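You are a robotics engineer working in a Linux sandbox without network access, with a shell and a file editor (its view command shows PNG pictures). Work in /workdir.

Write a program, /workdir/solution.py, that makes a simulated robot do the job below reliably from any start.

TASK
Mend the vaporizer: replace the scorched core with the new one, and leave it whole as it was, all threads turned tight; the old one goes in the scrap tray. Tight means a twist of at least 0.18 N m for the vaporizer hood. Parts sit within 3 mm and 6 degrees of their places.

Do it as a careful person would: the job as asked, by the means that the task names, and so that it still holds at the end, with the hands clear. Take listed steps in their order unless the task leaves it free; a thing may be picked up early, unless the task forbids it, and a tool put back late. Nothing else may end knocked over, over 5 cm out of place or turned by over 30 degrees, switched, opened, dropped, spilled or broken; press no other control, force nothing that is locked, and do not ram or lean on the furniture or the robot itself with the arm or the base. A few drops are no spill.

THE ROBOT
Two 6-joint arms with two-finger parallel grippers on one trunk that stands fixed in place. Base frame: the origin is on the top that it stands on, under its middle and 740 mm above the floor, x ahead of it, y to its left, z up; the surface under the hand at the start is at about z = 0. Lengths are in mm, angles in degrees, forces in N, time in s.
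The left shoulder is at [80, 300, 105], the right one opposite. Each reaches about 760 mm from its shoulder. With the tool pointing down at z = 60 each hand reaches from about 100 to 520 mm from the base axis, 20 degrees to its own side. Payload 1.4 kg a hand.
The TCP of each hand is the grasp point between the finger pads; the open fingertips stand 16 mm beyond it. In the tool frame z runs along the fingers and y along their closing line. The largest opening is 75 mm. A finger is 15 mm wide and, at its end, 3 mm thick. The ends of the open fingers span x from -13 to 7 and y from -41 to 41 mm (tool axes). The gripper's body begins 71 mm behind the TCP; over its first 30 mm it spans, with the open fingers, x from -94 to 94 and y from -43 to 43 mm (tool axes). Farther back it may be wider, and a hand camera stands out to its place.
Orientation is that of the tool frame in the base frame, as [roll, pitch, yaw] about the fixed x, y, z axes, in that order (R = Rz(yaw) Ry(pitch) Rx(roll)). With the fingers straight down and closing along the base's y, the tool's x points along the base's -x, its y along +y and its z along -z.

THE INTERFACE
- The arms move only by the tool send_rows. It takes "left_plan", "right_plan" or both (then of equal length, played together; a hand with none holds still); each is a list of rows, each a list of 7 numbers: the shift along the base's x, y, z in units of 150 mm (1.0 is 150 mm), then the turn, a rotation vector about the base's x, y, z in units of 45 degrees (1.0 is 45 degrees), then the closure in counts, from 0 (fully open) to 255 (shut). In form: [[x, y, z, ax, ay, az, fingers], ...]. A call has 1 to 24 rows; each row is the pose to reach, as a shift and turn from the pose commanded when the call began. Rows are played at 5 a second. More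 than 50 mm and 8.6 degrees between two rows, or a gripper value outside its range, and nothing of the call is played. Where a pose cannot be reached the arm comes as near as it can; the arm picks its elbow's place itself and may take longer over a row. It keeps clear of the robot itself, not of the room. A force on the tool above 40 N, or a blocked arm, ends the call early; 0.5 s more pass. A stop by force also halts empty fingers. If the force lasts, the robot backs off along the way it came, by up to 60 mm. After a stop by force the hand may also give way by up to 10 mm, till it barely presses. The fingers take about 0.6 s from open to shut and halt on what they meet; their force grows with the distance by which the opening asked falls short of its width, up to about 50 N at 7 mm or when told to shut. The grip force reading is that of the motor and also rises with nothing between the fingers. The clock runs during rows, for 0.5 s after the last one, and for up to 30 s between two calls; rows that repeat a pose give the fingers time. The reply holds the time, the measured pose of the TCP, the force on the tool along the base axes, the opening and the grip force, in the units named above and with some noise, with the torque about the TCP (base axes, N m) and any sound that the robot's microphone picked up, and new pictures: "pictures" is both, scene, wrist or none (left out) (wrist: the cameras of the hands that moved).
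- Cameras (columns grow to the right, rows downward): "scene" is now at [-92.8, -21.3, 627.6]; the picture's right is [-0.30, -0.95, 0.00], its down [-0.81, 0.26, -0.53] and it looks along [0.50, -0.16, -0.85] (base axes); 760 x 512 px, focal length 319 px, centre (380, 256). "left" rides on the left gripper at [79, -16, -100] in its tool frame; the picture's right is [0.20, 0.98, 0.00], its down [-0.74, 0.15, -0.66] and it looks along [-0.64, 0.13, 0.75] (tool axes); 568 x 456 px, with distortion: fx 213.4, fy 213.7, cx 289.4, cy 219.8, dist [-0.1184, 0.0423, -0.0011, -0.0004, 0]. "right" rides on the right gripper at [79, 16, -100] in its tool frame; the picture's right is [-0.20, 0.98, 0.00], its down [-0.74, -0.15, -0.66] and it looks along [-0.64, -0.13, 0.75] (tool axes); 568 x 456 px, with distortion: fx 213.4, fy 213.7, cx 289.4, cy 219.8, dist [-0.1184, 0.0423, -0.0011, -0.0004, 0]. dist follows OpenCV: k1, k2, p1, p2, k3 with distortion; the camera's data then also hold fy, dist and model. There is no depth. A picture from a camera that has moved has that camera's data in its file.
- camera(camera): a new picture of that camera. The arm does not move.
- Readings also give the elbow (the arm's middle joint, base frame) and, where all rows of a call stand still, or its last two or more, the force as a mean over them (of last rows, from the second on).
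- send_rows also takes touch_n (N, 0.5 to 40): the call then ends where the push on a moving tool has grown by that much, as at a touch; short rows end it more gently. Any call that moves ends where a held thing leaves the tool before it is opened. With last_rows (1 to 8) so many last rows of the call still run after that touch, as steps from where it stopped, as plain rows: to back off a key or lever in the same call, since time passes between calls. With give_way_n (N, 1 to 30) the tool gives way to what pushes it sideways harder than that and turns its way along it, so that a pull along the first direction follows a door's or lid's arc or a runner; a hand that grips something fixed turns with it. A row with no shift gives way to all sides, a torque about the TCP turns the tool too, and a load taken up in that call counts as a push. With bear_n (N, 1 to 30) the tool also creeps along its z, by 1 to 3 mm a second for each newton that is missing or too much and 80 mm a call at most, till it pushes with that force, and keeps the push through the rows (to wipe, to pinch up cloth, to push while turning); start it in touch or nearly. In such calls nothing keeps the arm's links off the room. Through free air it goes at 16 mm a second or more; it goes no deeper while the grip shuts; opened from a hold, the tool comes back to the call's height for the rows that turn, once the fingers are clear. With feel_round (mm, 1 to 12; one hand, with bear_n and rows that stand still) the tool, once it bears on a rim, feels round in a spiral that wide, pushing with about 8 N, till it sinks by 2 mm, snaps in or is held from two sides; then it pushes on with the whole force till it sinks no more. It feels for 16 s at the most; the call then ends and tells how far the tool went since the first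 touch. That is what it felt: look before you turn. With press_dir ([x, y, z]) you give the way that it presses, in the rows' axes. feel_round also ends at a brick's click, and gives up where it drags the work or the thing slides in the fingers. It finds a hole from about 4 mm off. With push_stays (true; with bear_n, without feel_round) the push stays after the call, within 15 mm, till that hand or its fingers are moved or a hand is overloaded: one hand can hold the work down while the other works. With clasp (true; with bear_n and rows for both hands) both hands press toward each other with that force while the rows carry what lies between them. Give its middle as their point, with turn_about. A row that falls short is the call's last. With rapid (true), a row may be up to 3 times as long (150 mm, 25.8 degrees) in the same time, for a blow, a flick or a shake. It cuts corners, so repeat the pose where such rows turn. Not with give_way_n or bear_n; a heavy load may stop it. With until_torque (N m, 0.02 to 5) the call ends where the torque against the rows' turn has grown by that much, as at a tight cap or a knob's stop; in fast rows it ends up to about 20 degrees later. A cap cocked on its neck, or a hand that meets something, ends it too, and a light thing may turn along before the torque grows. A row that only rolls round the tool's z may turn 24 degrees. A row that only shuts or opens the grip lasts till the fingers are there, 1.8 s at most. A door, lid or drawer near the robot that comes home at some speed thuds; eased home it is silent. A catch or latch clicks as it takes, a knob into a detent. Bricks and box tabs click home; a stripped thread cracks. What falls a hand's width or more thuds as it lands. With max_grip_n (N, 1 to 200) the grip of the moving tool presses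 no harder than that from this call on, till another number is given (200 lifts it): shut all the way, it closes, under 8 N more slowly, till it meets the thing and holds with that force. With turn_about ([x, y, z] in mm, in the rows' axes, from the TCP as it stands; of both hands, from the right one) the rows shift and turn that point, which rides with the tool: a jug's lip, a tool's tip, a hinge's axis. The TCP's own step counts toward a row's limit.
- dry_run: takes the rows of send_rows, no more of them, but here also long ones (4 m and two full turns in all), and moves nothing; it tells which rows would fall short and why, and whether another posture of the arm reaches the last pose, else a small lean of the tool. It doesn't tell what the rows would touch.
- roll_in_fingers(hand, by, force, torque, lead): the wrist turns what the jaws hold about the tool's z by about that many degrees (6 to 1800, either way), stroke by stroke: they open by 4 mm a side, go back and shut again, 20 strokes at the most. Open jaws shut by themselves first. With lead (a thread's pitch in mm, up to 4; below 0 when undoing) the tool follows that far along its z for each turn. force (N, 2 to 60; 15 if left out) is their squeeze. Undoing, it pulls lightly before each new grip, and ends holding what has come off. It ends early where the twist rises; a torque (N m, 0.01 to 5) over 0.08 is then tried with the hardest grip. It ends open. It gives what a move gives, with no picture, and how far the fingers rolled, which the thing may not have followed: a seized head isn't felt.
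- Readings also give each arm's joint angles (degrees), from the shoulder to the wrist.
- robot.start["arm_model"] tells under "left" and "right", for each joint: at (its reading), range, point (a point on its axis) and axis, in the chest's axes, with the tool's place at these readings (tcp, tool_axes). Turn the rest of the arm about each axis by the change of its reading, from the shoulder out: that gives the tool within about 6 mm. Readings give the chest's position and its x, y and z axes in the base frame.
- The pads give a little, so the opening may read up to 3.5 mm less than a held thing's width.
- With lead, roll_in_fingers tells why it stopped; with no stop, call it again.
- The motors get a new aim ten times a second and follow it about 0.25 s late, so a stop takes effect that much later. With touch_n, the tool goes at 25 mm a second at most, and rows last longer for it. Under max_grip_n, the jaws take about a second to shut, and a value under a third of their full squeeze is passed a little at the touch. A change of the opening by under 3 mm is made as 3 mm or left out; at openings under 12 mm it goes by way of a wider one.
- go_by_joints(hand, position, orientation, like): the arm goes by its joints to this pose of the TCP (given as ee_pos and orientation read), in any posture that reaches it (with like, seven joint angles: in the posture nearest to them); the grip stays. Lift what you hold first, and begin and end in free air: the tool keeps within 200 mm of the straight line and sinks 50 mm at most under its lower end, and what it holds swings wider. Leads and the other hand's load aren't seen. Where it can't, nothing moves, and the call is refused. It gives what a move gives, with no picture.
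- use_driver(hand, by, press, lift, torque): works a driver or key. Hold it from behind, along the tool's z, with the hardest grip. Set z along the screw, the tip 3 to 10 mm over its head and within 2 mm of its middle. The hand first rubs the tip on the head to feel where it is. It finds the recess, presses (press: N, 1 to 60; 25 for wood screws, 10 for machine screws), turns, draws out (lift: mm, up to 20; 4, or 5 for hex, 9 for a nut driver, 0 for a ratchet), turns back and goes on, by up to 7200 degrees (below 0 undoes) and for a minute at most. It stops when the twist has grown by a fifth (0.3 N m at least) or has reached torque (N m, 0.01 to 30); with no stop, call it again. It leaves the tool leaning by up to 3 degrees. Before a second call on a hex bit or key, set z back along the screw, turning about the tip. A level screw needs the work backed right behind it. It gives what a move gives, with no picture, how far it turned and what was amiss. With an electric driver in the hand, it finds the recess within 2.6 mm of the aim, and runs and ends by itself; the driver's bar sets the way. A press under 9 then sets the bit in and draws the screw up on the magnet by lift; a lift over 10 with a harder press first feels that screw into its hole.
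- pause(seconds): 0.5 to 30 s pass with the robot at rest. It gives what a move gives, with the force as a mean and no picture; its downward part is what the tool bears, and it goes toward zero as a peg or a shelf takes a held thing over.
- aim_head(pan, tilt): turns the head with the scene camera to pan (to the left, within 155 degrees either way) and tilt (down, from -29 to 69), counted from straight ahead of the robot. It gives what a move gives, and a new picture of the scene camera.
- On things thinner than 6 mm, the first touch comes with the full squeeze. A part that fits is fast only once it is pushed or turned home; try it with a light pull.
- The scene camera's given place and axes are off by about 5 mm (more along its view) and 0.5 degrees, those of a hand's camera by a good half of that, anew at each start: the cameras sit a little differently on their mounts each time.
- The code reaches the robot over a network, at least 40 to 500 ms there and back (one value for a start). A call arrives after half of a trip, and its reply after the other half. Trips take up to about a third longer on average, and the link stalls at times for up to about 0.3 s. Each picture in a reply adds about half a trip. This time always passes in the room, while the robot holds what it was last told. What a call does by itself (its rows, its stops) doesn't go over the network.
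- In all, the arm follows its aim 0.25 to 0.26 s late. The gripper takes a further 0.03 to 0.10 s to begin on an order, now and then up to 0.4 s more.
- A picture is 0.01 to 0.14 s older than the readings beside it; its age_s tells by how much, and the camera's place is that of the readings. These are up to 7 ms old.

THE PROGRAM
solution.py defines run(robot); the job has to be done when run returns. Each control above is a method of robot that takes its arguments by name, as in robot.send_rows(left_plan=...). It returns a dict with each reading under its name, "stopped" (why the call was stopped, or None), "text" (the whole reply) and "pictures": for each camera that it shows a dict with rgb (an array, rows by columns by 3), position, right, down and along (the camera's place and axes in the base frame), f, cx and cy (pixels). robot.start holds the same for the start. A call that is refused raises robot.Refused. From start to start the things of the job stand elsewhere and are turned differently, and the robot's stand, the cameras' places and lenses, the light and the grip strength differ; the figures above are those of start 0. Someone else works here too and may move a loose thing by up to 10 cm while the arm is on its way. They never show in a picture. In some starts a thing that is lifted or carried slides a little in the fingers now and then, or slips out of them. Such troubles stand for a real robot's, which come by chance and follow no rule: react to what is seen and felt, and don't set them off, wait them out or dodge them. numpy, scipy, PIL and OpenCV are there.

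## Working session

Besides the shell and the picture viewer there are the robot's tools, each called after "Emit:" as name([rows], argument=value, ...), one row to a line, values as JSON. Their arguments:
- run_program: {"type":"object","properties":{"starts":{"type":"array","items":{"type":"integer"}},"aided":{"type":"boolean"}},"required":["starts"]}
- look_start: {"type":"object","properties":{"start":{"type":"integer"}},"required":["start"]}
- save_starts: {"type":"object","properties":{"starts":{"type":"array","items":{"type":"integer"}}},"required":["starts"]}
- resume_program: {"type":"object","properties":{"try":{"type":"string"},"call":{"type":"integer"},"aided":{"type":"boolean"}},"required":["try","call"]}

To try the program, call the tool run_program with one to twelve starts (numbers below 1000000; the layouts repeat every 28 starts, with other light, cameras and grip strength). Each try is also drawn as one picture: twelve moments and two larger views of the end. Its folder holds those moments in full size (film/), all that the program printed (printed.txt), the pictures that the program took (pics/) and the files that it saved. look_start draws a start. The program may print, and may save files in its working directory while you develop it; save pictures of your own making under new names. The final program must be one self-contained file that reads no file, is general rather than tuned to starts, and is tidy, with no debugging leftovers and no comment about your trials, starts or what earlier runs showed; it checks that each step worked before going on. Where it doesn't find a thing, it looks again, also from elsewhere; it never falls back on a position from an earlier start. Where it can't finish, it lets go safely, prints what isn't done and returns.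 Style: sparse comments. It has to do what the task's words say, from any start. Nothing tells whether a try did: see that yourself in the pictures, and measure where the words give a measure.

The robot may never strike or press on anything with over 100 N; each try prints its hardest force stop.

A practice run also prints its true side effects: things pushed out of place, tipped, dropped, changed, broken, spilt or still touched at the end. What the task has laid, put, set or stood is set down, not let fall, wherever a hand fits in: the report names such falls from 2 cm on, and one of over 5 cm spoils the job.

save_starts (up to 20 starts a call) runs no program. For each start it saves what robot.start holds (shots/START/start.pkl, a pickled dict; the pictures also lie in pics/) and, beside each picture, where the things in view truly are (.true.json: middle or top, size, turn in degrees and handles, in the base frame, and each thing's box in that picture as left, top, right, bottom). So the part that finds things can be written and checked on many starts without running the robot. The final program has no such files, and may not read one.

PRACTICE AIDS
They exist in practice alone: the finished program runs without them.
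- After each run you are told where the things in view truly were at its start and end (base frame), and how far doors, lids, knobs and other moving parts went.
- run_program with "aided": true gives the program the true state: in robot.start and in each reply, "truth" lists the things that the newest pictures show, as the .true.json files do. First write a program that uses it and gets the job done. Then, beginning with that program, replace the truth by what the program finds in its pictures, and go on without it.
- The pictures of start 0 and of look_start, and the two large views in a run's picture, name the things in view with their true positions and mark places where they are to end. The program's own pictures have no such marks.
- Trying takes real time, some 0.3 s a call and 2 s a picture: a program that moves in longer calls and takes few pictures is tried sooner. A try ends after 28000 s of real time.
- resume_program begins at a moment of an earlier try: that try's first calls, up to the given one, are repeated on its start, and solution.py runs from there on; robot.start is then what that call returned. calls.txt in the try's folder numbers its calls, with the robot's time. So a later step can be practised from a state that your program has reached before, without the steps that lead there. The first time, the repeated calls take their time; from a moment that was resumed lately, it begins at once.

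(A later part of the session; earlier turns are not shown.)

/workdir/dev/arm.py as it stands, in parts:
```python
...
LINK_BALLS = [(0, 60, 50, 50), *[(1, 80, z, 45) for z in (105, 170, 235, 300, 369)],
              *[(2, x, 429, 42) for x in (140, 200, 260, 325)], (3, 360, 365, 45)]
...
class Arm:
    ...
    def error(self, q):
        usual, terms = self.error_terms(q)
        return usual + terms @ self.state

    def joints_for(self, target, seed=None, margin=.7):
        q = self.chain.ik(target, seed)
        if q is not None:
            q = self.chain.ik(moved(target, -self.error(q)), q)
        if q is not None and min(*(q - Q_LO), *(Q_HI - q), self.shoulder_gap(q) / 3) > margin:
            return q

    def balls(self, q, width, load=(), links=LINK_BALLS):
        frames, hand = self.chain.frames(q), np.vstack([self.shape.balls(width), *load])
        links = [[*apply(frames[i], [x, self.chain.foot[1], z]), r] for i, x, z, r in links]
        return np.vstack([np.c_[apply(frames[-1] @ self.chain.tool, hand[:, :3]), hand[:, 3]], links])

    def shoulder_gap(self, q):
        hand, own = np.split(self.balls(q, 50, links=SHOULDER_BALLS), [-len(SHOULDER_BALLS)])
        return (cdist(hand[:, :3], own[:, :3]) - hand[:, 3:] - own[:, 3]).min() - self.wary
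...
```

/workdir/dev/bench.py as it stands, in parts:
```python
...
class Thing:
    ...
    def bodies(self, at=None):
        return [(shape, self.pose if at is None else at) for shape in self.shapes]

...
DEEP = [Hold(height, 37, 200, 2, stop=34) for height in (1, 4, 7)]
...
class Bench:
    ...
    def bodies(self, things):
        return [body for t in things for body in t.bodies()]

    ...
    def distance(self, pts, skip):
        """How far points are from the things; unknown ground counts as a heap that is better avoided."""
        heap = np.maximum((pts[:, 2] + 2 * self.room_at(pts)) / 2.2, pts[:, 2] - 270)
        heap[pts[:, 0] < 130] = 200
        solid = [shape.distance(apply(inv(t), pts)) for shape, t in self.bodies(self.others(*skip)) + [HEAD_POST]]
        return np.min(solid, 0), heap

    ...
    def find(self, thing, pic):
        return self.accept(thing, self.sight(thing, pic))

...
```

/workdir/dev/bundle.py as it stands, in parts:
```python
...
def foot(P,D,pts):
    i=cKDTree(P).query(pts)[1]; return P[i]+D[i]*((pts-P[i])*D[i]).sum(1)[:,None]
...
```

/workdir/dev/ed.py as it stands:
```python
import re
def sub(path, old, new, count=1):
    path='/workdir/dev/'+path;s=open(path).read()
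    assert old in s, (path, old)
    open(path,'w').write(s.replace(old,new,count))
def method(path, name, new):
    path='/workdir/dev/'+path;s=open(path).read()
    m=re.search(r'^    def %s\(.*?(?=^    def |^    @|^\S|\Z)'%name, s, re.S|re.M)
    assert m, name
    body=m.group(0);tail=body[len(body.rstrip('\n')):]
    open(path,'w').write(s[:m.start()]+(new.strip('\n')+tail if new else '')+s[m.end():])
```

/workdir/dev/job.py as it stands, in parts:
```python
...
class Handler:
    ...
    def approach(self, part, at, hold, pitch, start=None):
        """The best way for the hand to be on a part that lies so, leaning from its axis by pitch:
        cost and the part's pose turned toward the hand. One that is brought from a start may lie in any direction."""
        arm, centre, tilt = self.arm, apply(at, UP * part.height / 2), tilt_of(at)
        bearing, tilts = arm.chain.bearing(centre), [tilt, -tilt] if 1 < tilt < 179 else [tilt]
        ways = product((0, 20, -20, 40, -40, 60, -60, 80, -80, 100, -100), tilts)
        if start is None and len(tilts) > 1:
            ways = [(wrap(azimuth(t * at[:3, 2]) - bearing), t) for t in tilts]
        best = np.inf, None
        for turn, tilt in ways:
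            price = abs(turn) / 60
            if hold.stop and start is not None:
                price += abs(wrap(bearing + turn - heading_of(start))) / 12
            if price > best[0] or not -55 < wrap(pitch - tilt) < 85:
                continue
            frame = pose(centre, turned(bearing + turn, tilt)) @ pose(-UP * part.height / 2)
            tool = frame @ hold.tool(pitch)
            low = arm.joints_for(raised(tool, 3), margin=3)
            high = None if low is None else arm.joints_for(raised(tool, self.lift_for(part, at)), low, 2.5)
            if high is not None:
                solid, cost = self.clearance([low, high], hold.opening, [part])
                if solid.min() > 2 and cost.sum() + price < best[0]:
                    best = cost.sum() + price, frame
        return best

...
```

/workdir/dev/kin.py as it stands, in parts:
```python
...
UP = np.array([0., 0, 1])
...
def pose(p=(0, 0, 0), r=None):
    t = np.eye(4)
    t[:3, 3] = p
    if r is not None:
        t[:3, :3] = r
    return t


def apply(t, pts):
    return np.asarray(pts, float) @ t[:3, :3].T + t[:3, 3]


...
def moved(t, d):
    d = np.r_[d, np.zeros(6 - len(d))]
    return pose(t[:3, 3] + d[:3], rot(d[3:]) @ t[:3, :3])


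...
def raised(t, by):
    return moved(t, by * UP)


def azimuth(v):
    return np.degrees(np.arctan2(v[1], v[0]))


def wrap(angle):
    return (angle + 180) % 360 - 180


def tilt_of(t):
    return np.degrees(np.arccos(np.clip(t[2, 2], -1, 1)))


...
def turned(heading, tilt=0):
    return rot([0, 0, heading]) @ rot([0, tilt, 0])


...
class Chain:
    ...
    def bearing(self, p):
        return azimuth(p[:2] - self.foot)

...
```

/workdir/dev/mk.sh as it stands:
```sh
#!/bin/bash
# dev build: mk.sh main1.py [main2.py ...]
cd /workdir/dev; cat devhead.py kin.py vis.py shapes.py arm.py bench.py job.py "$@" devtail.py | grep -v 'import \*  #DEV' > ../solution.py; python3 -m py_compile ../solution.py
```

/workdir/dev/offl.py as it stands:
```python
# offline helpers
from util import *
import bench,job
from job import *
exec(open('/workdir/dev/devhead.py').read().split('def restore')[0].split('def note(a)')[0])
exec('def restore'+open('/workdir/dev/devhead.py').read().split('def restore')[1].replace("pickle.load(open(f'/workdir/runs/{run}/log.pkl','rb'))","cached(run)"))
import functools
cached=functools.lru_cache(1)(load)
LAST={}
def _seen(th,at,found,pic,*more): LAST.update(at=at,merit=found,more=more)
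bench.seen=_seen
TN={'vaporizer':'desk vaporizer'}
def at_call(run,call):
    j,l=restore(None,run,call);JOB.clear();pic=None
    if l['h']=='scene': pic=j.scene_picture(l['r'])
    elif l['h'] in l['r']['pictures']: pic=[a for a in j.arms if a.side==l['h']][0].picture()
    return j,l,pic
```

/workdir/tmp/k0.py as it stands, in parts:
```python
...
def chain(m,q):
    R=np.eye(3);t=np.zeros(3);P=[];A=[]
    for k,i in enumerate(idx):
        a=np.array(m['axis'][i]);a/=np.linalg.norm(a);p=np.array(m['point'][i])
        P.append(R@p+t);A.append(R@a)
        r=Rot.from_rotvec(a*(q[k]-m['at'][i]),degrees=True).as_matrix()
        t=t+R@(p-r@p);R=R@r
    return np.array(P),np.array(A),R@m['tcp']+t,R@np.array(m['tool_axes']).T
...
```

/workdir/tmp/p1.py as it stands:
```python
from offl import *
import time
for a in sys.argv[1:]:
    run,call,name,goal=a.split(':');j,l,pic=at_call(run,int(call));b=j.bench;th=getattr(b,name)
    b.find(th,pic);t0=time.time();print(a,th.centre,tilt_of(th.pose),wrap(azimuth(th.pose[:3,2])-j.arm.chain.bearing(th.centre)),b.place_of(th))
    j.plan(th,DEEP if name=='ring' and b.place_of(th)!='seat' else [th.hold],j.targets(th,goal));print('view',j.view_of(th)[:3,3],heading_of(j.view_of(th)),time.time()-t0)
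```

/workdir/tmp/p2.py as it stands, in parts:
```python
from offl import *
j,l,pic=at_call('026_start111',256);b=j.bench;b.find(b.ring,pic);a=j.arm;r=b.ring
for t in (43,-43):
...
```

```bash
cd /workdir/dev; cat > ../tmp/p3.py <<'E'
from offl import *
j,l,pic=at_call('026_start111',256);b=j.bench;part=b.ring;b.find(part,pic);arm=j.arm
at=part.pose;centre=part.centre;bearing=arm.chain.bearing(centre);t=tilt_of(at);hold=DEEP[0]
turn=wrap(azimuth(t*at[:3,2])-bearing)
frame = pose(centre, turned(bearing + turn, t)) @ pose(-UP * part.height / 2)
tool = frame @ hold.tool(36);q = arm.joints_for(raised(tool, 3), margin=3)
B=arm.balls(q,hold.opening);print(hold.opening,tool[:3,3],B[:2],B[13:15])
for th in b.things:
    d=np.min([s.distance(apply(inv(x),B[:,:3])) for s,x in th.bodies()],0)-B[:,3];print(th.name,th.lost,th.centre,d.min().round(1),d.argmin())
E
../py ../tmp/p3.py; cat ../tmp/o1 ../tmp/o2
```

```text
51 [313.29 315.75 111.94] [[345.27 325.48 105.71   4.  ]
 [345.83 317.59 104.51   4.  ]] [[291.41 321.93 104.06   4.  ]
 [291.97 314.04 102.86   4.  ]]
vaporizer False [312.86 321.05  38.  ] 22.8 14
scrap tray False [ 383.18 -142.13   11.  ] 327.6 34
scorched core False [312.86 321.05  84.5 ] -1.0 13
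new core False [347.44 146.85  21.43] 139.6 10
seal ring False [313.27 315.99 102.81] -1.2 14
herb chamber False [235.64 149.53  17.36] 149.1 23
screen cap False [235.64 149.53  36.41] 141.3 23
vaporizer hood False [263.54 482.22  46.62] 129.1 39
mouthpiece False [263.54 482.22 109.62] 102.4 39
026_start100 35 113
026_start106 34 105
```

```bash
cd /workdir/dev; cat > ../tmp/e1.py <<'E'
from ed import *
method('arm.py','balls','''
    def balls(self, q, width, load=(), links=LINK_BALLS):
        frames, hand = self.chain.frames(q), np.vstack([self.shape.balls(width), *load])
        tool = moved(frames[-1] @ self.chain.tool, self.error(q) if links is LINK_BALLS else [])
        links = [[*apply(frames[i], [x, self.chain.foot[1], z]), r] for i, x, z, r in links]
        return np.vstack([np.c_[apply(tool, hand[:, :3]), hand[:, 3]], links])
''')
sub('job.py','''                if solid.min() > 2 and cost.sum() + price < best[0]:
                    best = cost.sum() + price, frame''','''                price += np.minimum(cost, 2.5 if hold.stop else np.inf).sum()
                if solid.min() > 1.5 and price < best[0]:
                    best = price, frame''')
E
../py ../tmp/e1.py; ../py ../tmp/p1.py 026_start111:256:ring:aside 027_start116:78:ring:aside; grep -n "plan seal" ../runs/027*/out.txt | head -40; grep -n -B3 -A3 "cannot be taken" ../runs/027_start121/out.txt | head; grep -n "plan seal ring inf" -B4 ../runs/027_start121/out.txt | cut -c1-200
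```

```text
026_start111:256:ring:aside [313.27 315.99 102.81] 43.358088778891094 -90.26573024198922 astray
   plan seal ring 11.6 (1, np.int64(0), np.float64(-87.0), np.float64(-86.0), np.float64(0.0), array([290.28, 276.91,  65.2 ]))
view [309.98 315.78 149.65] 3.611831858838457 14.774200677871704
MOVED desk vaporizer [316.0, 325.0, 38.0] [182.0, -177.0, 38.0] -75.0 -78.0
MOVED leaflet [553.0, 492.0, 133.0] [529.0, 182.0, 133.0] -89.0 -78.0
MOVED scrap tray [385.0, -134.0, 11.0] [230.0, -413.0, 11.0] -66.0 -77.0
027_start116:78:ring:aside [ 177.63 -179.54   94.04] 0.6196933905435669 155.84184240311924 seat
   plan seal ring 7.4 (8.3, 2, np.float64(46.0), np.float64(49.0), np.float64(0.0), array([ 201.18, -135.  ,   58.2 ]))
view [ 175.33 -181.9   129.67] 45.67988319547911 1.9258732795715332
../runs/027_start112/out.txt:126:   plan seal ring 12.3 (8.3, 2, np.float64(42.0), np.float64(45.0), np.float64(0.0), array([299.89, -62.96,  58.2 ]))
../runs/027_start112/out.txt:206:   plan seal ring 6.1 (12.5, 2, np.float64(44.0), np.float64(42.0), np.float64(0.0), array([ 274.59, -105.6 ,  108.  ]))
../runs/027_start113/out.txt:125:   plan seal ring 15.5 (8.3, 2, np.float64(33.0), np.float64(2.0), np.float64(0.0), array([ 254.28, -127.93,   58.2 ]))
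../runs/027_start113/out.txt:211:   plan seal ring 7.3 (12.5, 2, np.float64(41.0), np.float64(34.0), np.float64(0.0), array([ 303.28, -138.68,  108.  ]))
../runs/027_start114/out.txt:133:   plan seal ring 13.4 (8.3, 2, np.float64(1.0), np.float64(-64.0), np.float64(0.0), array([428.  , 136.76,  58.2 ]))
../runs/027_start114/out.txt:217:   plan seal ring 6.7 (12.5, 2, np.float64(-24.0), np.float64(-19.0), np.float64(0.0), array([403.7 , 182.04, 108.  ]))
../runs/027_start115/out.txt:130:   plan seal ring 13.9 (8.3, 2, np.float64(115.0), np.float64(33.0), np.float64(0.0), array([ 336.47, -118.91,   58.2 ]))
../runs/027_start116/out.txt:155:   plan seal ring 15.3 (8.3, 12, np.float64(66.0), np.float64(59.0), np.float64(0.0), array([ 154.63, -222.53,   58.2 ]))
../runs/027_start116/out.txt:248:   plan seal ring 9.0 (12.5, 2, np.float64(-1.0), np.float64(46.0), np.float64(0.0), array([ 178.22, -177.67,  108.  ]))
../runs/027_start117/out.txt:131:   plan seal ring 11.2 (8.3, 2, np.float64(27.0), np.float64(52.0), np.float64(0.0), array([246.72, -58.75,  58.2 ]))
../runs/027_start117/out.txt:215:   plan seal ring 6.4 (12.5, 2, np.float64(52.0), np.float64(47.0), np.float64(0.0), array([ 235.31, -108.72,  108.  ]))
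../runs/027_start118/out.txt:134:   plan seal ring 14.1 (8.3, 12, np.float64(95.0), np.float64(30.0), np.float64(0.0), array([ 288.38, -170.37,   58.2 ]))
../runs/027_start118/out.txt:162:   plan seal ring 14.0 (8.3, 2, np.float64(95.0), np.float64(-77.0), np.float64(0.0), array([ 235.77, -225.02,   58.2 ]))
../runs/027_start118/out.txt:252:   plan seal ring 14.3 (12.5, 2, np.float64(-13.0), np.float64(35.0), np.float64(0.0), array([ 236.49, -175.76,  108.  ]))
../runs/027_start119/out.txt:127:   plan seal ring 13.6 (8.3, 2, np.float64(6.0), np.float64(50.0), np.float64(0.0), array([ 342.02, -138.98,   58.2 ]))
../runs/027_start119/out.txt:153:   plan seal ring 15.0 (8.3, 2, np.float64(-14.0), np.float64(-22.0), np.float64(0.0), array([ 350.51, -204.23,   58.2 ]))
../runs/027_start119/out.txt:241:   plan seal ring 8.8 (12.5, 2, np.float64(18.0), np.float64(26.0), np.float64(0.0), array([ 309.01, -177.01,  108.  ]))
../runs/027_start120/out.txt:124:   plan seal ring 13.1 (8.3, 2, np.float64(37.0), np.float64(38.0), np.float64(0.0), array([318.85, -94.84,  58.2 ]))
../runs/027_start120/out.txt:206:   plan seal ring 3.9 (12.5, 2, np.float64(16.0), np.float64(37.0), np.float64(0.0), array([ 282.69, -131.4 ,  108.  ]))
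../runs/027_start121/out.txt:133:   plan seal ring 13.3 (8.3, 2, np.float64(47.0), np.float64(73.0), np.float64(0.0), array([ 325.88, -124.49,   58.2 ]))
../runs/027_start121/out.txt:156:   plan seal ring inf None
../runs/027_start122/out.txt:132:   plan seal ring 13.1 (8.3, 7, np.float64(-54.0), np.float64(-56.0), np.float64(0.0), array([244.31, 165.43,  58.2 ]))
../runs/027_start123/out.txt:135:   plan seal ring 14.9 (8.3, 2, np.float64(49.0), np.float64(14.0), np.float64(0.0), array([ 255.01, -167.9 ,   58.2 ]))
../runs/027_start123/out.txt:216:   plan seal ring 7.5 (12.5, 2, np.float64(74.0), np.float64(29.0), np.float64(0.0), array([ 303.76, -166.19,  108.  ]))
168-    self.transfer(part, goal)
169-    ~~~~~~~~~~~~~^^^^^^^^^^^^
170-  File "solution.py", line 1404, in transfer
171:    raise Trouble(f'the {part.name} cannot be taken from where it is')
172:<run_path>.Trouble: the seal ring cannot be taken from where it is
152-76 ring>aside [ 308.7 -173.4  138. ] lag [ 0.   1.7 -0.8  0.6] F [1.3, 1.4, 0.4] Mz 0.01 w 50.6 0.1
153-   resid 0.9 [ 0.49  0.24 -1.   -0.18  0.39  0.09]
154-   sight 0.94 [ 0.34 -0.37 -0.11 -0.02  0.02 -0.23] sd [0.87 0.84 0.5  0.15 0.16 0.42]
155-   fit seal ring 2.27 any 1 [ 311.6 -173.1  100.9] tilt 12.8 moved [-0.1 -0.   0.7] ERR [ 5.6  2.9 -0.1] ttilt 13
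156:   plan seal ring inf None
```

```bash
cd /workdir/dev; ../py ../tmp/p1.py 027_start121:76:ring:aside; ./mk.sh
```

```text
027_start121:76:ring:aside [ 311.34 -173.26  101.07] 13.104724335624663 -64.61552643988506 astray
   plan seal ring 9.0 (1, 2, np.float64(27.0), np.float64(22.0), np.float64(0.0), array([ 359.08, -180.43,   65.2 ]))
view [ 308.4  -174.74  140.59] 26.75932128872938 2.485499382019043
```

Emit:
run_program(starts=[124,125,126,127,128,129,130,131,132,133,134,135])

```text
start 124: the program ran to its end; ended at 720 s after 207 calls; force stops 0; side effects: none; picture: runs/029_start124/film.png
truly, at the start (base frame, mm): desk vaporizer middle [283.0, -93.0, 38.0], turned -109.0 degrees; new core middle [184.0, -340.0, 20.0], turned -18.0 degrees; mouthpiece middle [283.0, -93.0, 173.0], turned -109.0 degrees; vaporizer hood middle [283.0, -93.0, 110.0], turned -109.0 degrees; scrap tray inside top [405.0, -281.0, 4.0], turned -85.0 degrees; scrap tray middle [405.0, -281.0, 11.0], turned -85.0 degrees; leaflet middle [537.0, 283.0, 133.0], turned -83.0 degrees; tissue box middle [670.0, -330.0, 63.0], turned -71.0 degrees; vape box middle [670.0, -540.0, 11.0], turned -56.0 degrees
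truly, at the end (base frame, mm): desk vaporizer middle [282.0, -93.0, 38.0], turned -110.0 degrees; mouthpiece middle [282.0, -93.0, 173.0], turned -83.0 degrees; vaporizer hood middle [282.0, -93.0, 110.0], turned -83.0 degrees; scorched core middle [407.0, -281.0, 24.0], turned -150.0 degrees; scrap tray inside top [405.0, -281.0, 4.0], turned -85.0 degrees; leaflet middle [537.0, 283.0, 133.0], turned -83.0 degrees; scrap tray middle [405.0, -281.0, 11.0], turned -85.0 degrees
cpu 114 DONE

start 125: the program ran to its end; ended at 564 s after 186 calls; force stops 0; side effects: none; picture: runs/029_start125/film.png
truly, at the start (base frame, mm): desk vaporizer middle [317.0, -137.0, 38.0], turned -51.0 degrees; new core middle [268.0, -311.0, 20.0], turned -159.0 degrees; mouthpiece middle [317.0, -137.0, 173.0], turned -51.0 degrees; vaporizer hood middle [317.0, -137.0, 110.0], turned -51.0 degrees; scrap tray inside top [487.0, -389.0, 4.0], turned -97.0 degrees; scrap tray middle [487.0, -389.0, 11.0], turned -97.0 degrees; leaflet middle [519.0, 208.0, 133.0], turned -70.0 degrees; tissue box middle [670.0, -330.0, 63.0], turned -71.0 degrees; vape box middle [670.0, -540.0, 11.0], turned -56.0 degrees
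truly, at the end (base frame, mm): desk vaporizer middle [317.0, -137.0, 38.0], turned -51.0 degrees; mouthpiece middle [317.0, -137.0, 173.0], turned -24.0 degrees; vaporizer hood middle [317.0, -137.0, 110.0], turned -24.0 degrees; scorched core middle [485.0, -386.0, 24.0], turned -91.0 degrees; scrap tray inside top [487.0, -389.0, 4.0], turned -97.0 degrees; leaflet middle [519.0, 208.0, 133.0], turned -70.0 degrees; scrap tray middle [487.0, -389.0, 11.0], turned -97.0 degrees
cpu 98 MISHAP stopped in row 5 (right hand): the held thing left the tool; the commanded pose is now the me | DONE

start 126: the program ran to its end; ended at 357 s after 107 calls; force stops 0; side effects: none; picture: runs/029_start126/film.png
truly, at the start (base frame, mm): desk vaporizer middle [246.0, -144.0, 38.0], turned -121.0 degrees; new core middle [453.0, -217.0, 20.0], turned -177.0 degrees; mouthpiece middle [246.0, -145.0, 173.0], turned -121.0 degrees; vaporizer hood middle [246.0, -144.0, 110.0], turned -121.0 degrees; scrap tray inside top [328.0, -433.0, 4.0], turned -153.0 degrees; scrap tray middle [328.0, -433.0, 11.0], turned -153.0 degrees; leaflet middle [554.0, 45.0, 133.0], turned -87.0 degrees; tissue box middle [670.0, -430.0, 63.0], turned -71.0 degrees
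truly, at the end (base frame, mm): desk vaporizer middle [246.0, -144.0, 38.0], turned -121.0 degrees; new core middle [453.0, -217.0, 20.0], turned -177.0 degrees; seal ring middle [293.0, -129.0, 63.0], turned -120.0 degrees; herb chamber middle [351.0, -258.0, 17.0], turned -153.0 degrees; screen cap middle [350.0, -258.0, 36.0], turned -152.0 degrees; mouthpiece middle [150.0, -5.0, 111.0], turned 99.0 degrees; vaporizer hood middle [150.0, -5.0, 48.0], turned 94.0 degrees; scorched core middle [326.0, -438.0, 24.0], turned 174.0 degrees; scrap tray inside top [328.0, -433.0, 4.0], turned -153.0 degrees; scrap tray middle [328.0, -433.0, 11.0], turned -153.0 degrees; leaflet middle [554.0, 45.0, 133.0], turned -87.0 degrees; tissue box middle [670.0, -430.0, 63.0], turned -71.0 degrees; vape box middle [670.0, -640.0, 11.0], turned -56.0 degrees
cpu 66 <run_path>.Trouble: the scorched core cannot be made out

start 127: the program ran to its end; ended at 741 s after 254 calls; force stops 0; side effects: none; picture: runs/029_start127/film.png
truly, at the start (base frame, mm): desk vaporizer middle [341.0, -91.0, 38.0], turned -69.0 degrees; new core middle [256.0, -299.0, 20.0], turned 89.0 degrees; mouthpiece middle [341.0, -91.0, 173.0], turned -69.0 degrees; vaporizer hood middle [341.0, -91.0, 110.0], turned -69.0 degrees; scrap tray inside top [426.0, -326.0, 4.0], turned -89.0 degrees; scrap tray middle [426.0, -326.0, 11.0], turned -89.0 degrees; leaflet middle [566.0, 297.0, 133.0], turned -91.0 degrees; tissue box middle [670.0, -330.0, 63.0], turned -71.0 degrees; vape box middle [670.0, -540.0, 11.0], turned -56.0 degrees
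truly, at the end (base frame, mm): desk vaporizer middle [340.0, -91.0, 38.0], turned -69.0 degrees; mouthpiece middle [341.0, -91.0, 173.0], turned 89.0 degrees; vaporizer hood middle [340.0, -91.0, 110.0], turned 90.0 degrees; scorched core middle [426.0, -324.0, 24.0], turned -111.0 degrees; scrap tray inside top [426.0, -326.0, 4.0], turned -89.0 degrees; leaflet middle [566.0, 297.0, 133.0], turned -91.0 degrees; scrap tray middle [426.0, -326.0, 11.0], turned -89.0 degrees; tissue box middle [670.0, -330.0, 63.0], turned -71.0 degrees
cpu 125 DONE

start 128: the program ran to its end; ended at 650 s after 190 calls; force stops 0; side effects: none; picture: runs/029_start128/film.png
truly, at the start (base frame, mm): desk vaporizer middle [202.0, 192.0, 38.0], turned -75.0 degrees; new core middle [347.0, 213.0, 20.0], turned 20.0 degrees; mouthpiece middle [202.0, 192.0, 173.0], turned -75.0 degrees; vaporizer hood middle [202.0, 192.0, 110.0], turned -75.0 degrees; scrap tray inside top [211.0, -86.0, 4.0], turned -4.0 degrees; vape box middle [570.0, -240.0, 11.0], turned -56.0 degrees; leaflet middle [471.0, 573.0, 133.0], turned -78.0 degrees; scrap tray middle [211.0, -86.0, 11.0], turned -4.0 degrees; tissue box middle [570.0, -30.0, 63.0], turned -71.0 degrees; flower tin middle [570.0, -590.0, 23.0], turned -125.0 degrees
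truly, at the end (base frame, mm): desk vaporizer middle [202.0, 192.0, 38.0], turned -75.0 degrees; mouthpiece middle [202.0, 193.0, 173.0], turned -35.0 degrees; vaporizer hood middle [202.0, 192.0, 110.0], turned -49.0 degrees; scorched core middle [211.0, -86.0, 24.0], turned -107.0 degrees; scrap tray inside top [211.0, -86.0, 4.0], turned -4.0 degrees; vape box middle [570.0, -240.0, 11.0], turned -56.0 degrees; scrap tray middle [211.0, -86.0, 11.0], turned -4.0 degrees; leaflet middle [471.0, 573.0, 133.0], turned -78.0 degrees; tissue box middle [570.0, -30.0, 63.0], turned -71.0 degrees; flower tin middle [570.0, -590.0, 23.0], turned -125.0 degrees
cpu 94 DONE

start 129: the program ran to its end; ended at 628 s after 206 calls; force stops 0; side effects: none; picture: runs/029_start129/film.png
truly, at the start (base frame, mm): desk vaporizer middle [349.0, -135.0, 38.0], turned -107.0 degrees; new core middle [439.0, -521.0, 20.0], turned 63.0 degrees; mouthpiece middle [349.0, -136.0, 173.0], turned -107.0 degrees; vaporizer hood middle [349.0, -135.0, 110.0], turned -107.0 degrees; scrap tray inside top [262.0, -385.0, 4.0], turned 27.0 degrees; scrap tray middle [262.0, -385.0, 11.0], turned 27.0 degrees; leaflet middle [590.0, -6.0, 133.0], turned -91.0 degrees; tissue box middle [670.0, -530.0, 63.0], turned -71.0 degrees
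truly, at the end (base frame, mm): desk vaporizer middle [349.0, -135.0, 38.0], turned -107.0 degrees; mouthpiece middle [349.0, -136.0, 173.0], turned -75.0 degrees; vaporizer hood middle [349.0, -135.0, 110.0], turned -76.0 degrees; scorched core middle [262.0, -386.0, 24.0], turned -162.0 degrees; scrap tray inside top [262.0, -385.0, 4.0], turned 27.0 degrees; scrap tray middle [262.0, -385.0, 11.0], turned 27.0 degrees; leaflet middle [590.0, -6.0, 133.0], turned -91.0 degrees
cpu 107 DONE

start 130: the program ran to its end; ended at 569 s after 183 calls; force stops 0; side effects: none; picture: runs/029_start130/film.png
truly, at the start (base frame, mm): desk vaporizer middle [358.0, 262.0, 38.0], turned -60.0 degrees; new core middle [408.0, 120.0, 20.0], turned 125.0 degrees; mouthpiece middle [358.0, 262.0, 173.0], turned -60.0 degrees; vaporizer hood middle [358.0, 262.0, 110.0], turned -60.0 degrees; scrap tray inside top [441.0, -81.0, 4.0], turned -106.0 degrees; scrap tray middle [441.0, -81.0, 11.0], turned -106.0 degrees; vape box middle [670.0, -240.0, 11.0], turned -56.0 degrees; leaflet middle [587.0, 554.0, 133.0], turned -94.0 degrees; tissue box middle [670.0, -30.0, 63.0], turned -71.0 degrees; flower tin middle [670.0, -590.0, 23.0], turned -125.0 degrees
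truly, at the end (base frame, mm): desk vaporizer middle [357.0, 264.0, 38.0], turned -61.0 degrees; mouthpiece middle [358.0, 264.0, 173.0], turned -30.0 degrees; vaporizer hood middle [357.0, 264.0, 110.0], turned -31.0 degrees; scorched core middle [443.0, -80.0, 24.0], turned -98.0 degrees; scrap tray inside top [441.0, -81.0, 4.0], turned -106.0 degrees; scrap tray middle [441.0, -81.0, 11.0], turned -106.0 degrees; vape box middle [670.0, -240.0, 11.0], turned -56.0 degrees; tissue box middle [670.0, -30.0, 63.0], turned -71.0 degrees; leaflet middle [587.0, 554.0, 133.0], turned -94.0 degrees; flower tin middle [670.0, -590.0, 23.0], turned -125.0 degrees
cpu 97 DONE

start 131: the program ran to its end; ended at 767 s after 232 calls; force stops 0; side effects: none; picture: runs/029_start131/film.png
truly, at the start (base frame, mm): desk vaporizer middle [294.0, -165.0, 38.0], turned -123.0 degrees; new core middle [451.0, -136.0, 20.0], turned -81.0 degrees; mouthpiece middle [293.0, -165.0, 173.0], turned -123.0 degrees; vaporizer hood middle [294.0, -165.0, 110.0], turned -123.0 degrees; scrap tray inside top [372.0, -387.0, 4.0], turned 70.0 degrees; scrap tray middle [372.0, -387.0, 11.0], turned 70.0 degrees; leaflet middle [541.0, 148.0, 133.0], turned -81.0 degrees; tissue box middle [670.0, -430.0, 63.0], turned -71.0 degrees
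truly, at the end (base frame, mm): desk vaporizer middle [293.0, -165.0, 38.0], turned -124.0 degrees; new core middle [293.0, -165.0, 85.0], turned -102.0 degrees; mouthpiece middle [293.0, -165.0, 173.0], turned -95.0 degrees; vaporizer hood middle [293.0, -165.0, 110.0], turned -94.0 degrees; scorched core middle [376.0, -382.0, 24.0], turned -169.0 degrees; scrap tray inside top [372.0, -387.0, 4.0], turned 70.0 degrees; leaflet middle [541.0, 148.0, 133.0], turned -81.0 degrees; scrap tray middle [372.0, -387.0, 11.0], turned 70.0 degrees
cpu 117 MISHAP stopped in row 6 (right hand): the held thing left the tool; the commanded pose is now the me | MISHAP the new core is not in the fingers | DONE

start 132: the program ran to its end; ended at 629 s after 199 calls; force stops 0; side effects: none; picture: runs/029_start132/film.png
truly, at the start (base frame, mm): desk vaporizer middle [337.0, -125.0, 38.0], turned -143.0 degrees; new core middle [433.0, -318.0, 20.0], turned 87.0 degrees; mouthpiece middle [337.0, -125.0, 173.0], turned -143.0 degrees; vaporizer hood middle [337.0, -125.0, 110.0], turned -143.0 degrees; leaflet middle [591.0, 107.0, 133.0], turned -91.0 degrees; scrap tray middle [184.0, -427.0, 11.0], turned -153.0 degrees; tissue box middle [670.0, -430.0, 63.0], turned -71.0 degrees
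truly, at the end (base frame, mm): desk vaporizer middle [337.0, -125.0, 38.0], turned -143.0 degrees; mouthpiece middle [337.0, -125.0, 173.0], turned -120.0 degrees; vaporizer hood middle [337.0, -125.0, 110.0], turned -119.0 degrees; scorched core middle [186.0, -427.0, 24.0], turned 118.0 degrees; scrap tray inside top [184.0, -427.0, 4.0], turned -153.0 degrees; scrap tray middle [184.0, -427.0, 11.0], turned -153.0 degrees; leaflet middle [591.0, 107.0, 133.0], turned -91.0 degrees
cpu 86 DONE

start 133: the program ran to its end; ended at 749 s after 271 calls; force stops 0; side effects: none; picture: runs/029_start133/film.png
truly, at the start (base frame, mm): desk vaporizer middle [247.0, 272.0, 38.0], turned -133.0 degrees; new core middle [177.0, 131.0, 20.0], turned -143.0 degrees; screen cap middle [248.0, 272.0, 133.0], turned -133.0 degrees; mouthpiece middle [432.0, 242.0, 11.0], turned -113.0 degrees; vaporizer hood middle [247.0, 272.0, 110.0], turned -132.0 degrees; scrap tray inside top [339.0, -127.0, 4.0], turned -56.0 degrees; scrap tray middle [339.0, -127.0, 11.0], turned -56.0 degrees; vape box middle [620.0, -240.0, 11.0], turned -56.0 degrees; leaflet middle [515.0, 480.0, 133.0], turned -106.0 degrees; tissue box middle [620.0, -30.0, 63.0], turned -71.0 degrees; flower tin middle [620.0, -590.0, 23.0], turned -125.0 degrees
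truly, at the end (base frame, mm): desk vaporizer middle [243.0, 274.0, 38.0], turned -130.0 degrees; mouthpiece middle [434.0, 252.0, 11.0], turned -109.0 degrees; vaporizer hood middle [243.0, 274.0, 110.0], turned -95.0 degrees; scorched core middle [356.0, -121.0, 24.0], turned -180.0 degrees; scrap tray inside top [339.0, -127.0, 4.0], turned -56.0 degrees; leaflet middle [570.0, 482.0, 133.0], turned -95.0 degrees; tissue box middle [620.0, -30.0, 63.0], turned -71.0 degrees; scrap tray middle [339.0, -127.0, 11.0], turned -56.0 degrees
cpu 137 MISHAP stopped in row 7 (left hand): the held thing left the tool; the commanded pose is now the mea | MISHAP the vaporizer is not where it was | MISHAP the fingers missed the scorched core | MISHAP the fingers missed the scorched core | MISHAP the fingers missed the scorched core | MISHAP the fingers missed the mouthpiece | <run_path>.Trouble: the mouthpiece could not be brought to the seat

start 134: the program ran to its end; ended at 597 s after 185 calls; force stops 0; side effects: none; picture: runs/029_start134/film.png
truly, at the start (base frame, mm): desk vaporizer middle [305.0, -193.0, 38.0], turned -89.0 degrees; new core middle [397.0, -63.0, 20.0], turned -74.0 degrees; mouthpiece middle [305.0, -193.0, 173.0], turned -89.0 degrees; vaporizer hood middle [305.0, -193.0, 110.0], turned -89.0 degrees; scrap tray inside top [373.0, -370.0, 4.0], turned -33.0 degrees; scrap tray middle [373.0, -370.0, 11.0], turned -33.0 degrees; tissue box middle [670.0, -430.0, 63.0], turned -71.0 degrees; leaflet middle [572.0, 19.0, 133.0], turned -94.0 degrees
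truly, at the end (base frame, mm): desk vaporizer middle [305.0, -193.0, 38.0], turned -90.0 degrees; mouthpiece middle [305.0, -193.0, 173.0], turned -68.0 degrees; vaporizer hood middle [305.0, -193.0, 110.0], turned -68.0 degrees; scorched core middle [373.0, -370.0, 24.0], turned -125.0 degrees; scrap tray inside top [373.0, -370.0, 4.0], turned -33.0 degrees; scrap tray middle [373.0, -370.0, 11.0], turned -33.0 degrees; leaflet middle [572.0, 19.0, 133.0], turned -94.0 degrees; tissue box middle [670.0, -430.0, 63.0], turned -71.0 degrees
cpu 91 DONE

start 135: the program ran to its end; ended at 716 s after 220 calls; force stops 0; side effects: none; picture: runs/029_start135/film.png
truly, at the start (base frame, mm): desk vaporizer middle [207.0, -99.0, 38.0], turned -121.0 degrees; new core middle [340.0, -45.0, 20.0], turned 98.0 degrees; mouthpiece middle [207.0, -99.0, 173.0], turned -121.0 degrees; vaporizer hood middle [207.0, -99.0, 110.0], turned -121.0 degrees; scrap tray inside top [470.0, -389.0, 4.0], turned -103.0 degrees; scrap tray middle [470.0, -389.0, 11.0], turned -103.0 degrees; leaflet middle [606.0, 123.0, 133.0], turned -102.0 degrees; tissue box middle [670.0, -330.0, 63.0], turned -71.0 degrees; vape box middle [670.0, -540.0, 11.0], turned -56.0 degrees
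truly, at the end (base frame, mm): desk vaporizer middle [207.0, -99.0, 38.0], turned -121.0 degrees; mouthpiece middle [142.0, -256.0, 12.0], turned -79.0 degrees; vaporizer hood middle [207.0, -99.0, 110.0], turned -67.0 degrees; scorched core middle [472.0, -389.0, 24.0], turned 168.0 degrees; scrap tray inside top [470.0, -389.0, 4.0], turned -103.0 degrees; leaflet middle [606.0, 123.0, 133.0], turned -102.0 degrees; scrap tray middle [470.0, -389.0, 11.0], turned -103.0 degrees
cpu 137 MISHAP stopped in row 4 (right hand): the held thing left the tool; the commanded pose is now the me | <run_path>.Trouble: the mouthpiece cannot be made out
```

```bash
cd /workdir/dev; cat ../tmp/o1 ../tmp/o2; cat show.sh; grep -v resid ../runs/029_start126/out.txt | tail -42 | head -24 | cut -c1-170; for s in 125 131 135; do echo == $s; grep -v resid ../runs/029_start$s/out.txt | grep -B5 -A14 MISHAP | cut -c1-200; done
```

```text
026_start100 35 113
026_start101 31 68
026_start102 30 152
026_start103 36 100
026_start104 41 385
026_start105 33 295
027_start113 12 45
027_start114 11 38
027_start115 10 20
027_start116 11 54
026_start106 34 105
026_start107 34 114
026_start108 34 151
026_start109 33 115
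026_start110 32 291
026_start111 30 347
027_start118 17 55
027_start120 11 46
027_start121 5 25
027_start123 10 35
#!/bin/bash
# show.sh RUN [from] [n]
grep -v 'sight\|travel\|^  File\|^    [a-z~^ ]' /workdir/runs/$1/out.txt | sed 's/F \[[^]]*\] //; s/np.float64//g; s/  */ /g' | cut -c1-130 | awk -v a=${2:-1} '$1+0>=a && $1~/^[0-9]+$/{on=1} on' | head -${3:-60}
   travel 0.5 clear 49.4 rows 8
99 core>tray [ 256.6 -406.3  257.7] lag [ 0.5 -0.2 -2.7  0.2] F [-0.4, 0.1, -1.7] Mz 0.01 w 43.9 0.1
   fit scorched core 0.63 any 1 [ 333.  -441.8   23.4] tilt 97.9 moved [ 6.8  0.1 -1.3]
100 scene
   fit scorched core 0.75 any 1 [ 314.9 -422.3   25.3] tilt 180.0 moved [-11.3  19.6   0.6]
   travel 0.4 clear 74.2 rows 6
101 core>tray [ 312.3 -421.5  136.2] lag [ 0.2 -0.9  3.2  0.1] F [-0.4, -0.5, 1.0] Mz 0.0 w 43.9 0.1
   fit scorched core 0.52 any 1 [ 324.7 -440.9   23.2] tilt 180.0 moved [  9.8 -18.6  -2.1]
   fit scorched core 0.52 any 1 [ 324.7 -440.9   23.2] tilt 180.0 moved [  9.8 -18.6  -2.1]
102 scene
   fit scorched core 0.89 any 1 [ 314.1 -424.9   22.5] tilt 94.0 moved [-0.8 -2.7 -2.8]
   fit scorched core 0.53 any 1 [ 324.7 -440.9   23.2] tilt 180.0 moved [ 10.6 -16.    0.7]
   fit scorched core 0.53 any 1 [ 324.7 -440.9   23.2] tilt 180.0 moved [ 10.6 -16.    0.7]
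103 scene
   fit scorched core 0.63 any 1 [ 315.3 -427.7   22.7] tilt 95.4 moved [ 1.2 -2.8  0.1]
   travel 0.4 clear 103.0 rows 6
104 core>tray [ 260.5 -398.7  256.9] lag [ 0.8  0.2 -3.5  0.1] F [0.1, 1.1, -2.2] Mz -0.03 w 43.9 0.1
   fit scorched core 0.47 any 1 [ 333.  -443.1   23.2] tilt 97.3 moved [ 18.9 -18.1   0.7]
105 scene
   fit scorched core 0.58 any 1 [ 319.2 -426.9   22.1] tilt 97.5 moved [ 5.1 -1.9 -0.4]
   travel 0.4 clear 103.0 rows 6
106 core>tray [ 278.8 -245.4  257.6] lag [ 0.3  0.5 -0.9  0.2] F [-0.1, -1.0, -0.2] Mz -0.02 w 43.9 0.0
   fit scorched core 0.2 any 1 [ 325.4 -445.2   22. ] tilt 102.6 moved [ 11.3 -20.2  -0.5]
   travel 0.6 clear 75.0 rows 9
== 125
   plan scorched core 2.9 (34, 12, np.float64(32.0), np.float64(-12.0), np.float64(0.0), array([ 494.61, -389.1 ,    4.  ]))
76 core>tray [ 314.4 -138.7  134. ] lag [ 0.7 -1.4 -0.5 -0.3] F [2.1, 1.1, 0.6] Mz -0.01 w 44.3 0.1
77 core>tray [ 313.1 -141.1  109.9] lag [ 0.1 -0.7  5.1 -0. ] F [0.2, 0.3, 1.0] Mz 0.02 w 44.3 0.2
78 core>tray [ 312.7 -140.7  107.3] lag [-0.3 -0.3  2.4  0. ] F [0.0, -0.3, -0.3] Mz 0.02 w 23.0 24.8
79 core>tray [ 312.4 -141.5  125.8] lag [0. 0. 0. 0.] F [-1.3, -0.7, -2.5] Mz -0.03 w 7.9 0.0 stopped in row 5 (right hand): the held thing left the tool; the commanded pose is now the measured one
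MISHAP stopped in row 5 (right hand): the held thing left the tool; the commanded pose is now the measured one
80 core>tray [ 312.2 -141.4  125.8] lag [-0.3  0.2 -0.1  0. ] F [0.4, -0.3, 0.3] Mz 0.0 w 0.4 0.0
81 core>tray [ 312.2 -141.5  125.7] lag [-0.2  0.1 -0.2  0. ] F [0.3, 0.2, 0.2] Mz -0.03 w 43.9 0.1
82 core>tray [ 311.8 -142.1  156. ] lag [-1.8 -0.6 -0.3  0.1] F [-1.4, -0.3, -1.4] Mz 0.03 w 43.9 0.0
   sight 0.72 [ 0.58 -0.17 -0.04 -0.04  0.01  0.  ] sd [0.77 0.76 0.49 0.15 0.16 0.41]
   fit scorched core 1.58 any 1 [ 316.9 -138.4   87.8] tilt 1.3 moved [  1.7   1.4 -16.9]
   sight 0.81 [ 0.08  0.01 -0.   -0.02  0.03  0.  ] sd [0.56 0.56 0.31 0.14 0.14 0.41]
   fit scorched core 1.59 any 1 [ 317.2 -138.2   87.5] tilt 1.4 moved [ 0.2  0.1 -0.3]
   plan scorched core 2.8 (34, 12, np.float64(32.0), np.float64(-12.0), np.float64(0.0), array([ 494.61, -389.1 ,    4.  ]))
83 core>tray [ 315.  -139.7  110.1] lag [ 0.1  0.4  3.9 -0.2] F [0.4, 0.6, -0.4] Mz -0.02 w 43.9 0.1
84 core>tray [ 314.6 -139.6  108.9] lag [-0.1  0.4  2.7  0. ] F [0.1, -0.4, 0.0] Mz -0.01 w 22.7 23.9
85 core>tray [ 314.2 -140.   127.9] lag [-1.8 -0.2 -2.3  0.2] F [-1.9, -1.4, -0.7] Mz -0.04 w 22.7 23.5
   sight 0.79 [-0.36  0.21  0.2   0.07 -0.01 -0.01] sd [0.76 0.76 0.47 0.15 0.16 0.42]
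   fit scorched core 0.74 [ 316.  -138.9  104.6] tilt 0.8 moved [-0.5 -0.3 -1.8]
   travel 9.6 clear 11.9 rows 20
== 131
91 core>seat [ 450.9 -145.5   46. ] lag [ 1.2 -0.6  7.6  0.1] F [-0.6, -0.2, 0.6] Mz 0.02 w 22.8 21.4
92 core>seat [ 450.3 -145.6   71. ] lag [-1.9 -0.9 -6.2  0.3] F [0.9, -0.8, -2.2] Mz -0.01 w 22.8 22.0
   fit new core 0.92 [ 453.1 -144.5   47.3] tilt 0.4 moved [-0.1 -0.  -0.4]
   travel 9.7 clear 8.5 rows 15
93 core>seat [ 449.3 -146.3  186.6] lag [0. 0. 0. 0.] F [2.4, 1.7, 0.6] Mz 0.03 w 6.2 0.0 heard: thud stopped in row 6 (right hand): the held thing left the tool; the commanded pose is now the measure
MISHAP stopped in row 6 (right hand): the held thing left the tool; the commanded pose is now the measured one
94 core>seat [ 449.4 -146.3  186.3] lag [ 0.1 -0.1 -0.3  0. ] F [0.7, 0.2, -0.1] Mz 0.02 w 0.0 9.5
95 core>seat [ 449.4 -146.3  186.3] lag [ 0.1 -0.1 -0.3  0. ] F [-0.1, 0.1, 0.1] Mz 0.02 w 43.7 0.0
96 core>seat [ 450.1 -146.2  220.3] lag [-0.2  0.5  4.6  0.2] F [-2.8, -1.1, -1.4] Mz 0.03 w 43.7 0.0
   fit new core 0.95 any 1 [ 477.8 -202.4   19.8] tilt 110.2 moved [  23.7  -57.9 -143.2]
   travel 2.4 clear 12.9 rows 7
97 core>seat [ 472.9 -204.8   68. ] lag [-1.4 -0.   2.1  0.2] F [0.3, 0.7, 0.6] Mz -0.03 w 43.7 0.1
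   fit new core 1.28 any 1 [ 476.9 -202.3   20.5] tilt 110.8 moved [-0.9  0.   0.7]
   plan new core 11.5 (34, np.int64(68), np.float64(-76.0), np.float64(-42.0), np.float64(15.0), array([ 456.06, -166.45,    2.77]))
   travel 3.0 clear 19.4 rows 22
98 core>seat [ 483.5 -217.7   70.6] lag [1.5 0.7 3.8 0.1] F [-1.5, -0.3, -0.5] Mz -0.05 w 43.7 0.0
99 core>seat [ 481.4 -219.5   26.7] lag [ 1.3 -0.3  8.5 -0.2] F [-0.1, -1.3, 2.6] Mz 0.03 w 43.7 0.0
100 core>seat [ 483.2 -219.8   27.1] lag [ 2.9 -0.9  9.5  0. ] F [3.0, -1.2, 4.0] Mz 0.15 w 43.5 0.1
101 core>seat [ 480.9 -219.3   27.4] lag [ 1.   0.2  9.9 -0. ] F [1.9, -0.8, 5.5] Mz -0.23 w 43.5 0.1
102 core>seat [ 482.7 -219.6   27.2] lag [ 2.8  0.9  9.7 -0.1] F [3.5, -1.5, 4.2] Mz 0.12 w 43.5 0.0
103 core>seat [ 481.3 -219.5   27.2] lag [ 2.3  1.3 10.3 -0.2] F [3.2, -1.9, 4.8] Mz 0.08 w 43.5 0.0
104 core>seat [ 479.8 -219.7   26.8] lag [ 1.   1.8 10.6 -0.3] F [5.9, -1.7, 5.4] Mz 0.09 w 43.5 0.1
105 core>seat [ 479.4 -219.8   26.7] lag [ 0.5  1.9 10.4 -0.2] F [0.5, -2.0, 3.3] Mz 0.02 w 23.2 22.0
106 core>seat [ 480.7 -219.6   49.5] lag [ 0.1 -0.2 -8.  -0.2] F [0.9, -0.2, -2.1] Mz -0.02 w 23.2 21.7
   fit new core 0.28 [ 475.1 -196.8   39.4] tilt 111.0 moved [-1.2  5.8 -4. ]
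MISHAP the new core is not in the fingers
107 core>seat [ 481.4 -219.6   47.7] lag [ 0.7  0.1 -1.8 -0.1] F [2.3, -1.3, -0.9] Mz -0.01 w 23.2 22.2
108 core>seat [ 481.3 -219.6   65.9] lag [ -1.4   0.3 -11.4   0.3] F [0.1, 0.5, -1.0] Mz -0.02 w 23.2 21.6
109 core>seat [ 482.7 -219.7   70.8] lag [-0.1  0.2 -6.4  0.2] F [2.9, -0.4, -0.6] Mz -0.01 w 44.4 0.0
110 core>seat [ 481.1 -219.4   98.8] lag [-2.7  1.3 -6.7  0.2] F [-0.4, -0.2, -1.0] Mz -0.04 w 44.4 0.0
   fit new core 1.17 any 1 [ 475.5 -248.2   19.6] tilt 111.9 moved [ -1.9 -45.6 -40. ]
   travel 3.1 clear 13.9 rows 20
111 core>seat [ 472.2 -249.2   67.7] lag [-0.3  1.  -2.8 -0.2] F [3.4, 0.2, 1.4] Mz -0.01 w 44.4 0.1
   fit new core 1.71 any 1 [ 476.9 -247.1   20.7] tilt 111.7 moved [1.4 1.1 1.1]
   plan new core 34.2 (34, np.int64(92), np.float64(85.0), np.float64(-11.0), np.float64(92.0), array([ 231.9 , -334.02,   19.29]))
   travel 2.9 clear 18.6 rows 20
112 core>seat [ 479.1 -234.3   71.2] lag [ 0.  -1.   4.5  0. ] F [-3.1, -1.4, -0.6] Mz 0.01 w 44.4 0.0
113 core>seat [ 479.3 -231.7   27.3] lag [2.1 0.4 6.6 0.2] F [0.0, -0.3, 0.7] Mz -0.01 w 44.4 0.1
114 core>seat [ 478.2 -232.3   24.9] lag [1.5 0.9 5.6 0. ] F [1.0, 0.4, 1.0] Mz 0.02 w 44.4 0.1
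115 core>seat [ 476.8 -233.1   22.4] lag [ 0.1 -0.6  3.1 -0.1] F [-1.1, -0.2, 0.1] Mz -0.01 w 23.0 22.7
== 135
134 hood>seat [ 313.8 -205.3   74.7] lag [ 0.6 -0.5  2.3  0.1] F [1.4, 0.0, 0.0] Mz -0.01 w 52.9 34.1
135 hood>seat [ 310.6 -206.5   95. ] lag [-4.  -2.4 -9.7  0.2] F [0.8, 1.1, -3.0] Mz -0.05 w 52.9 34.1
   fit vaporizer hood 0.73 [ 312.8 -205.3   68.1] tilt 1.6 moved [-0.9 -0.3  1.2]
   travel 11.5 clear 10.2 rows 16
136 hood>seat [ 321.9 -202.   175.3] lag [0. 0. 0. 0.] F [0.3, 0.4, -0.3] Mz 0.04 w 24.3 0.0 stopped in row 4 (right hand): the held thing left the tool; the commanded pose is now the measured one
MISHAP stopped in row 4 (right hand): the held thing left the tool; the commanded pose is now the measured one
137 hood>seat [ 322.  -202.1  175.2] lag [ 0.1 -0.2 -0.1  0. ] F [0.6, -0.2, -0.1] Mz 0.0 w 0.0 3.3
138 hood>seat [ 322.  -202.1  175.2] lag [ 0.1 -0.3 -0.1 -0.1] F [0.8, 0.0, -0.1] Mz 0.0 w 74.2 0.2
139 hood>seat [ 323.2 -202.7  204.2] lag [ 0.3 -0.8 -0.3  0.1] F [-1.0, -1.0, -1.6] Mz -0.02 w 74.2 0.0
   fit vaporizer hood 2.55 any 1 [ 308.9 -206.7   47.1] tilt 0.0 moved [ -15.2   -5.9 -101.2]
   travel 1.7 clear 16.1 rows 4
140 hood>seat [ 306.4 -208.3  123.5] lag [ 0.8 -0.1 -0.3  0.2] F [2.6, 0.0, 1.0] Mz 0.04 w 74.2 0.1
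   fit vaporizer hood 2.91 any 1 [ 308.4 -206.1   47.9] tilt 0.0 moved [-0.5  0.6  0.8]
   plan vaporizer hood 1.1 (69, 20, np.float64(21.0), np.float64(57.0), np.float64(0.0), array([192.05, -97.19,  71.  ]))
141 hood>seat [ 304.1 -207.7   75.3] lag [ 0.1 -0.4  3.  -0. ] F [-0.2, 0.5, 1.5] Mz -0.01 w 74.2 0.0
142 hood>seat [ 304.3 -207.6   74.3] lag [ 0.3 -0.2  1.9 -0. ] F [-0.7, -0.3, -0.2] Mz 0.02 w 52.7 34.3
143 hood>seat [ 301.1 -209.    95. ] lag [-4.  -2.5 -9.3 -0.1] F [0.3, -0.4, -4.1] Mz -0.01 w 52.7 33.9
   fit vaporizer hood 0.86 [ 303.8 -207.8   68.5] tilt 0.9 moved [-0.7 -0.1 -0.1]
   travel 11.5 clear 10.2 rows 16
144 hood>seat [ 188.8 -101.4  219.8] lag [-0.7 -1.6 -3.4 -0.3] F [1.8, 1.6, 0.1] Mz -0.01 w 52.7 34.1
```

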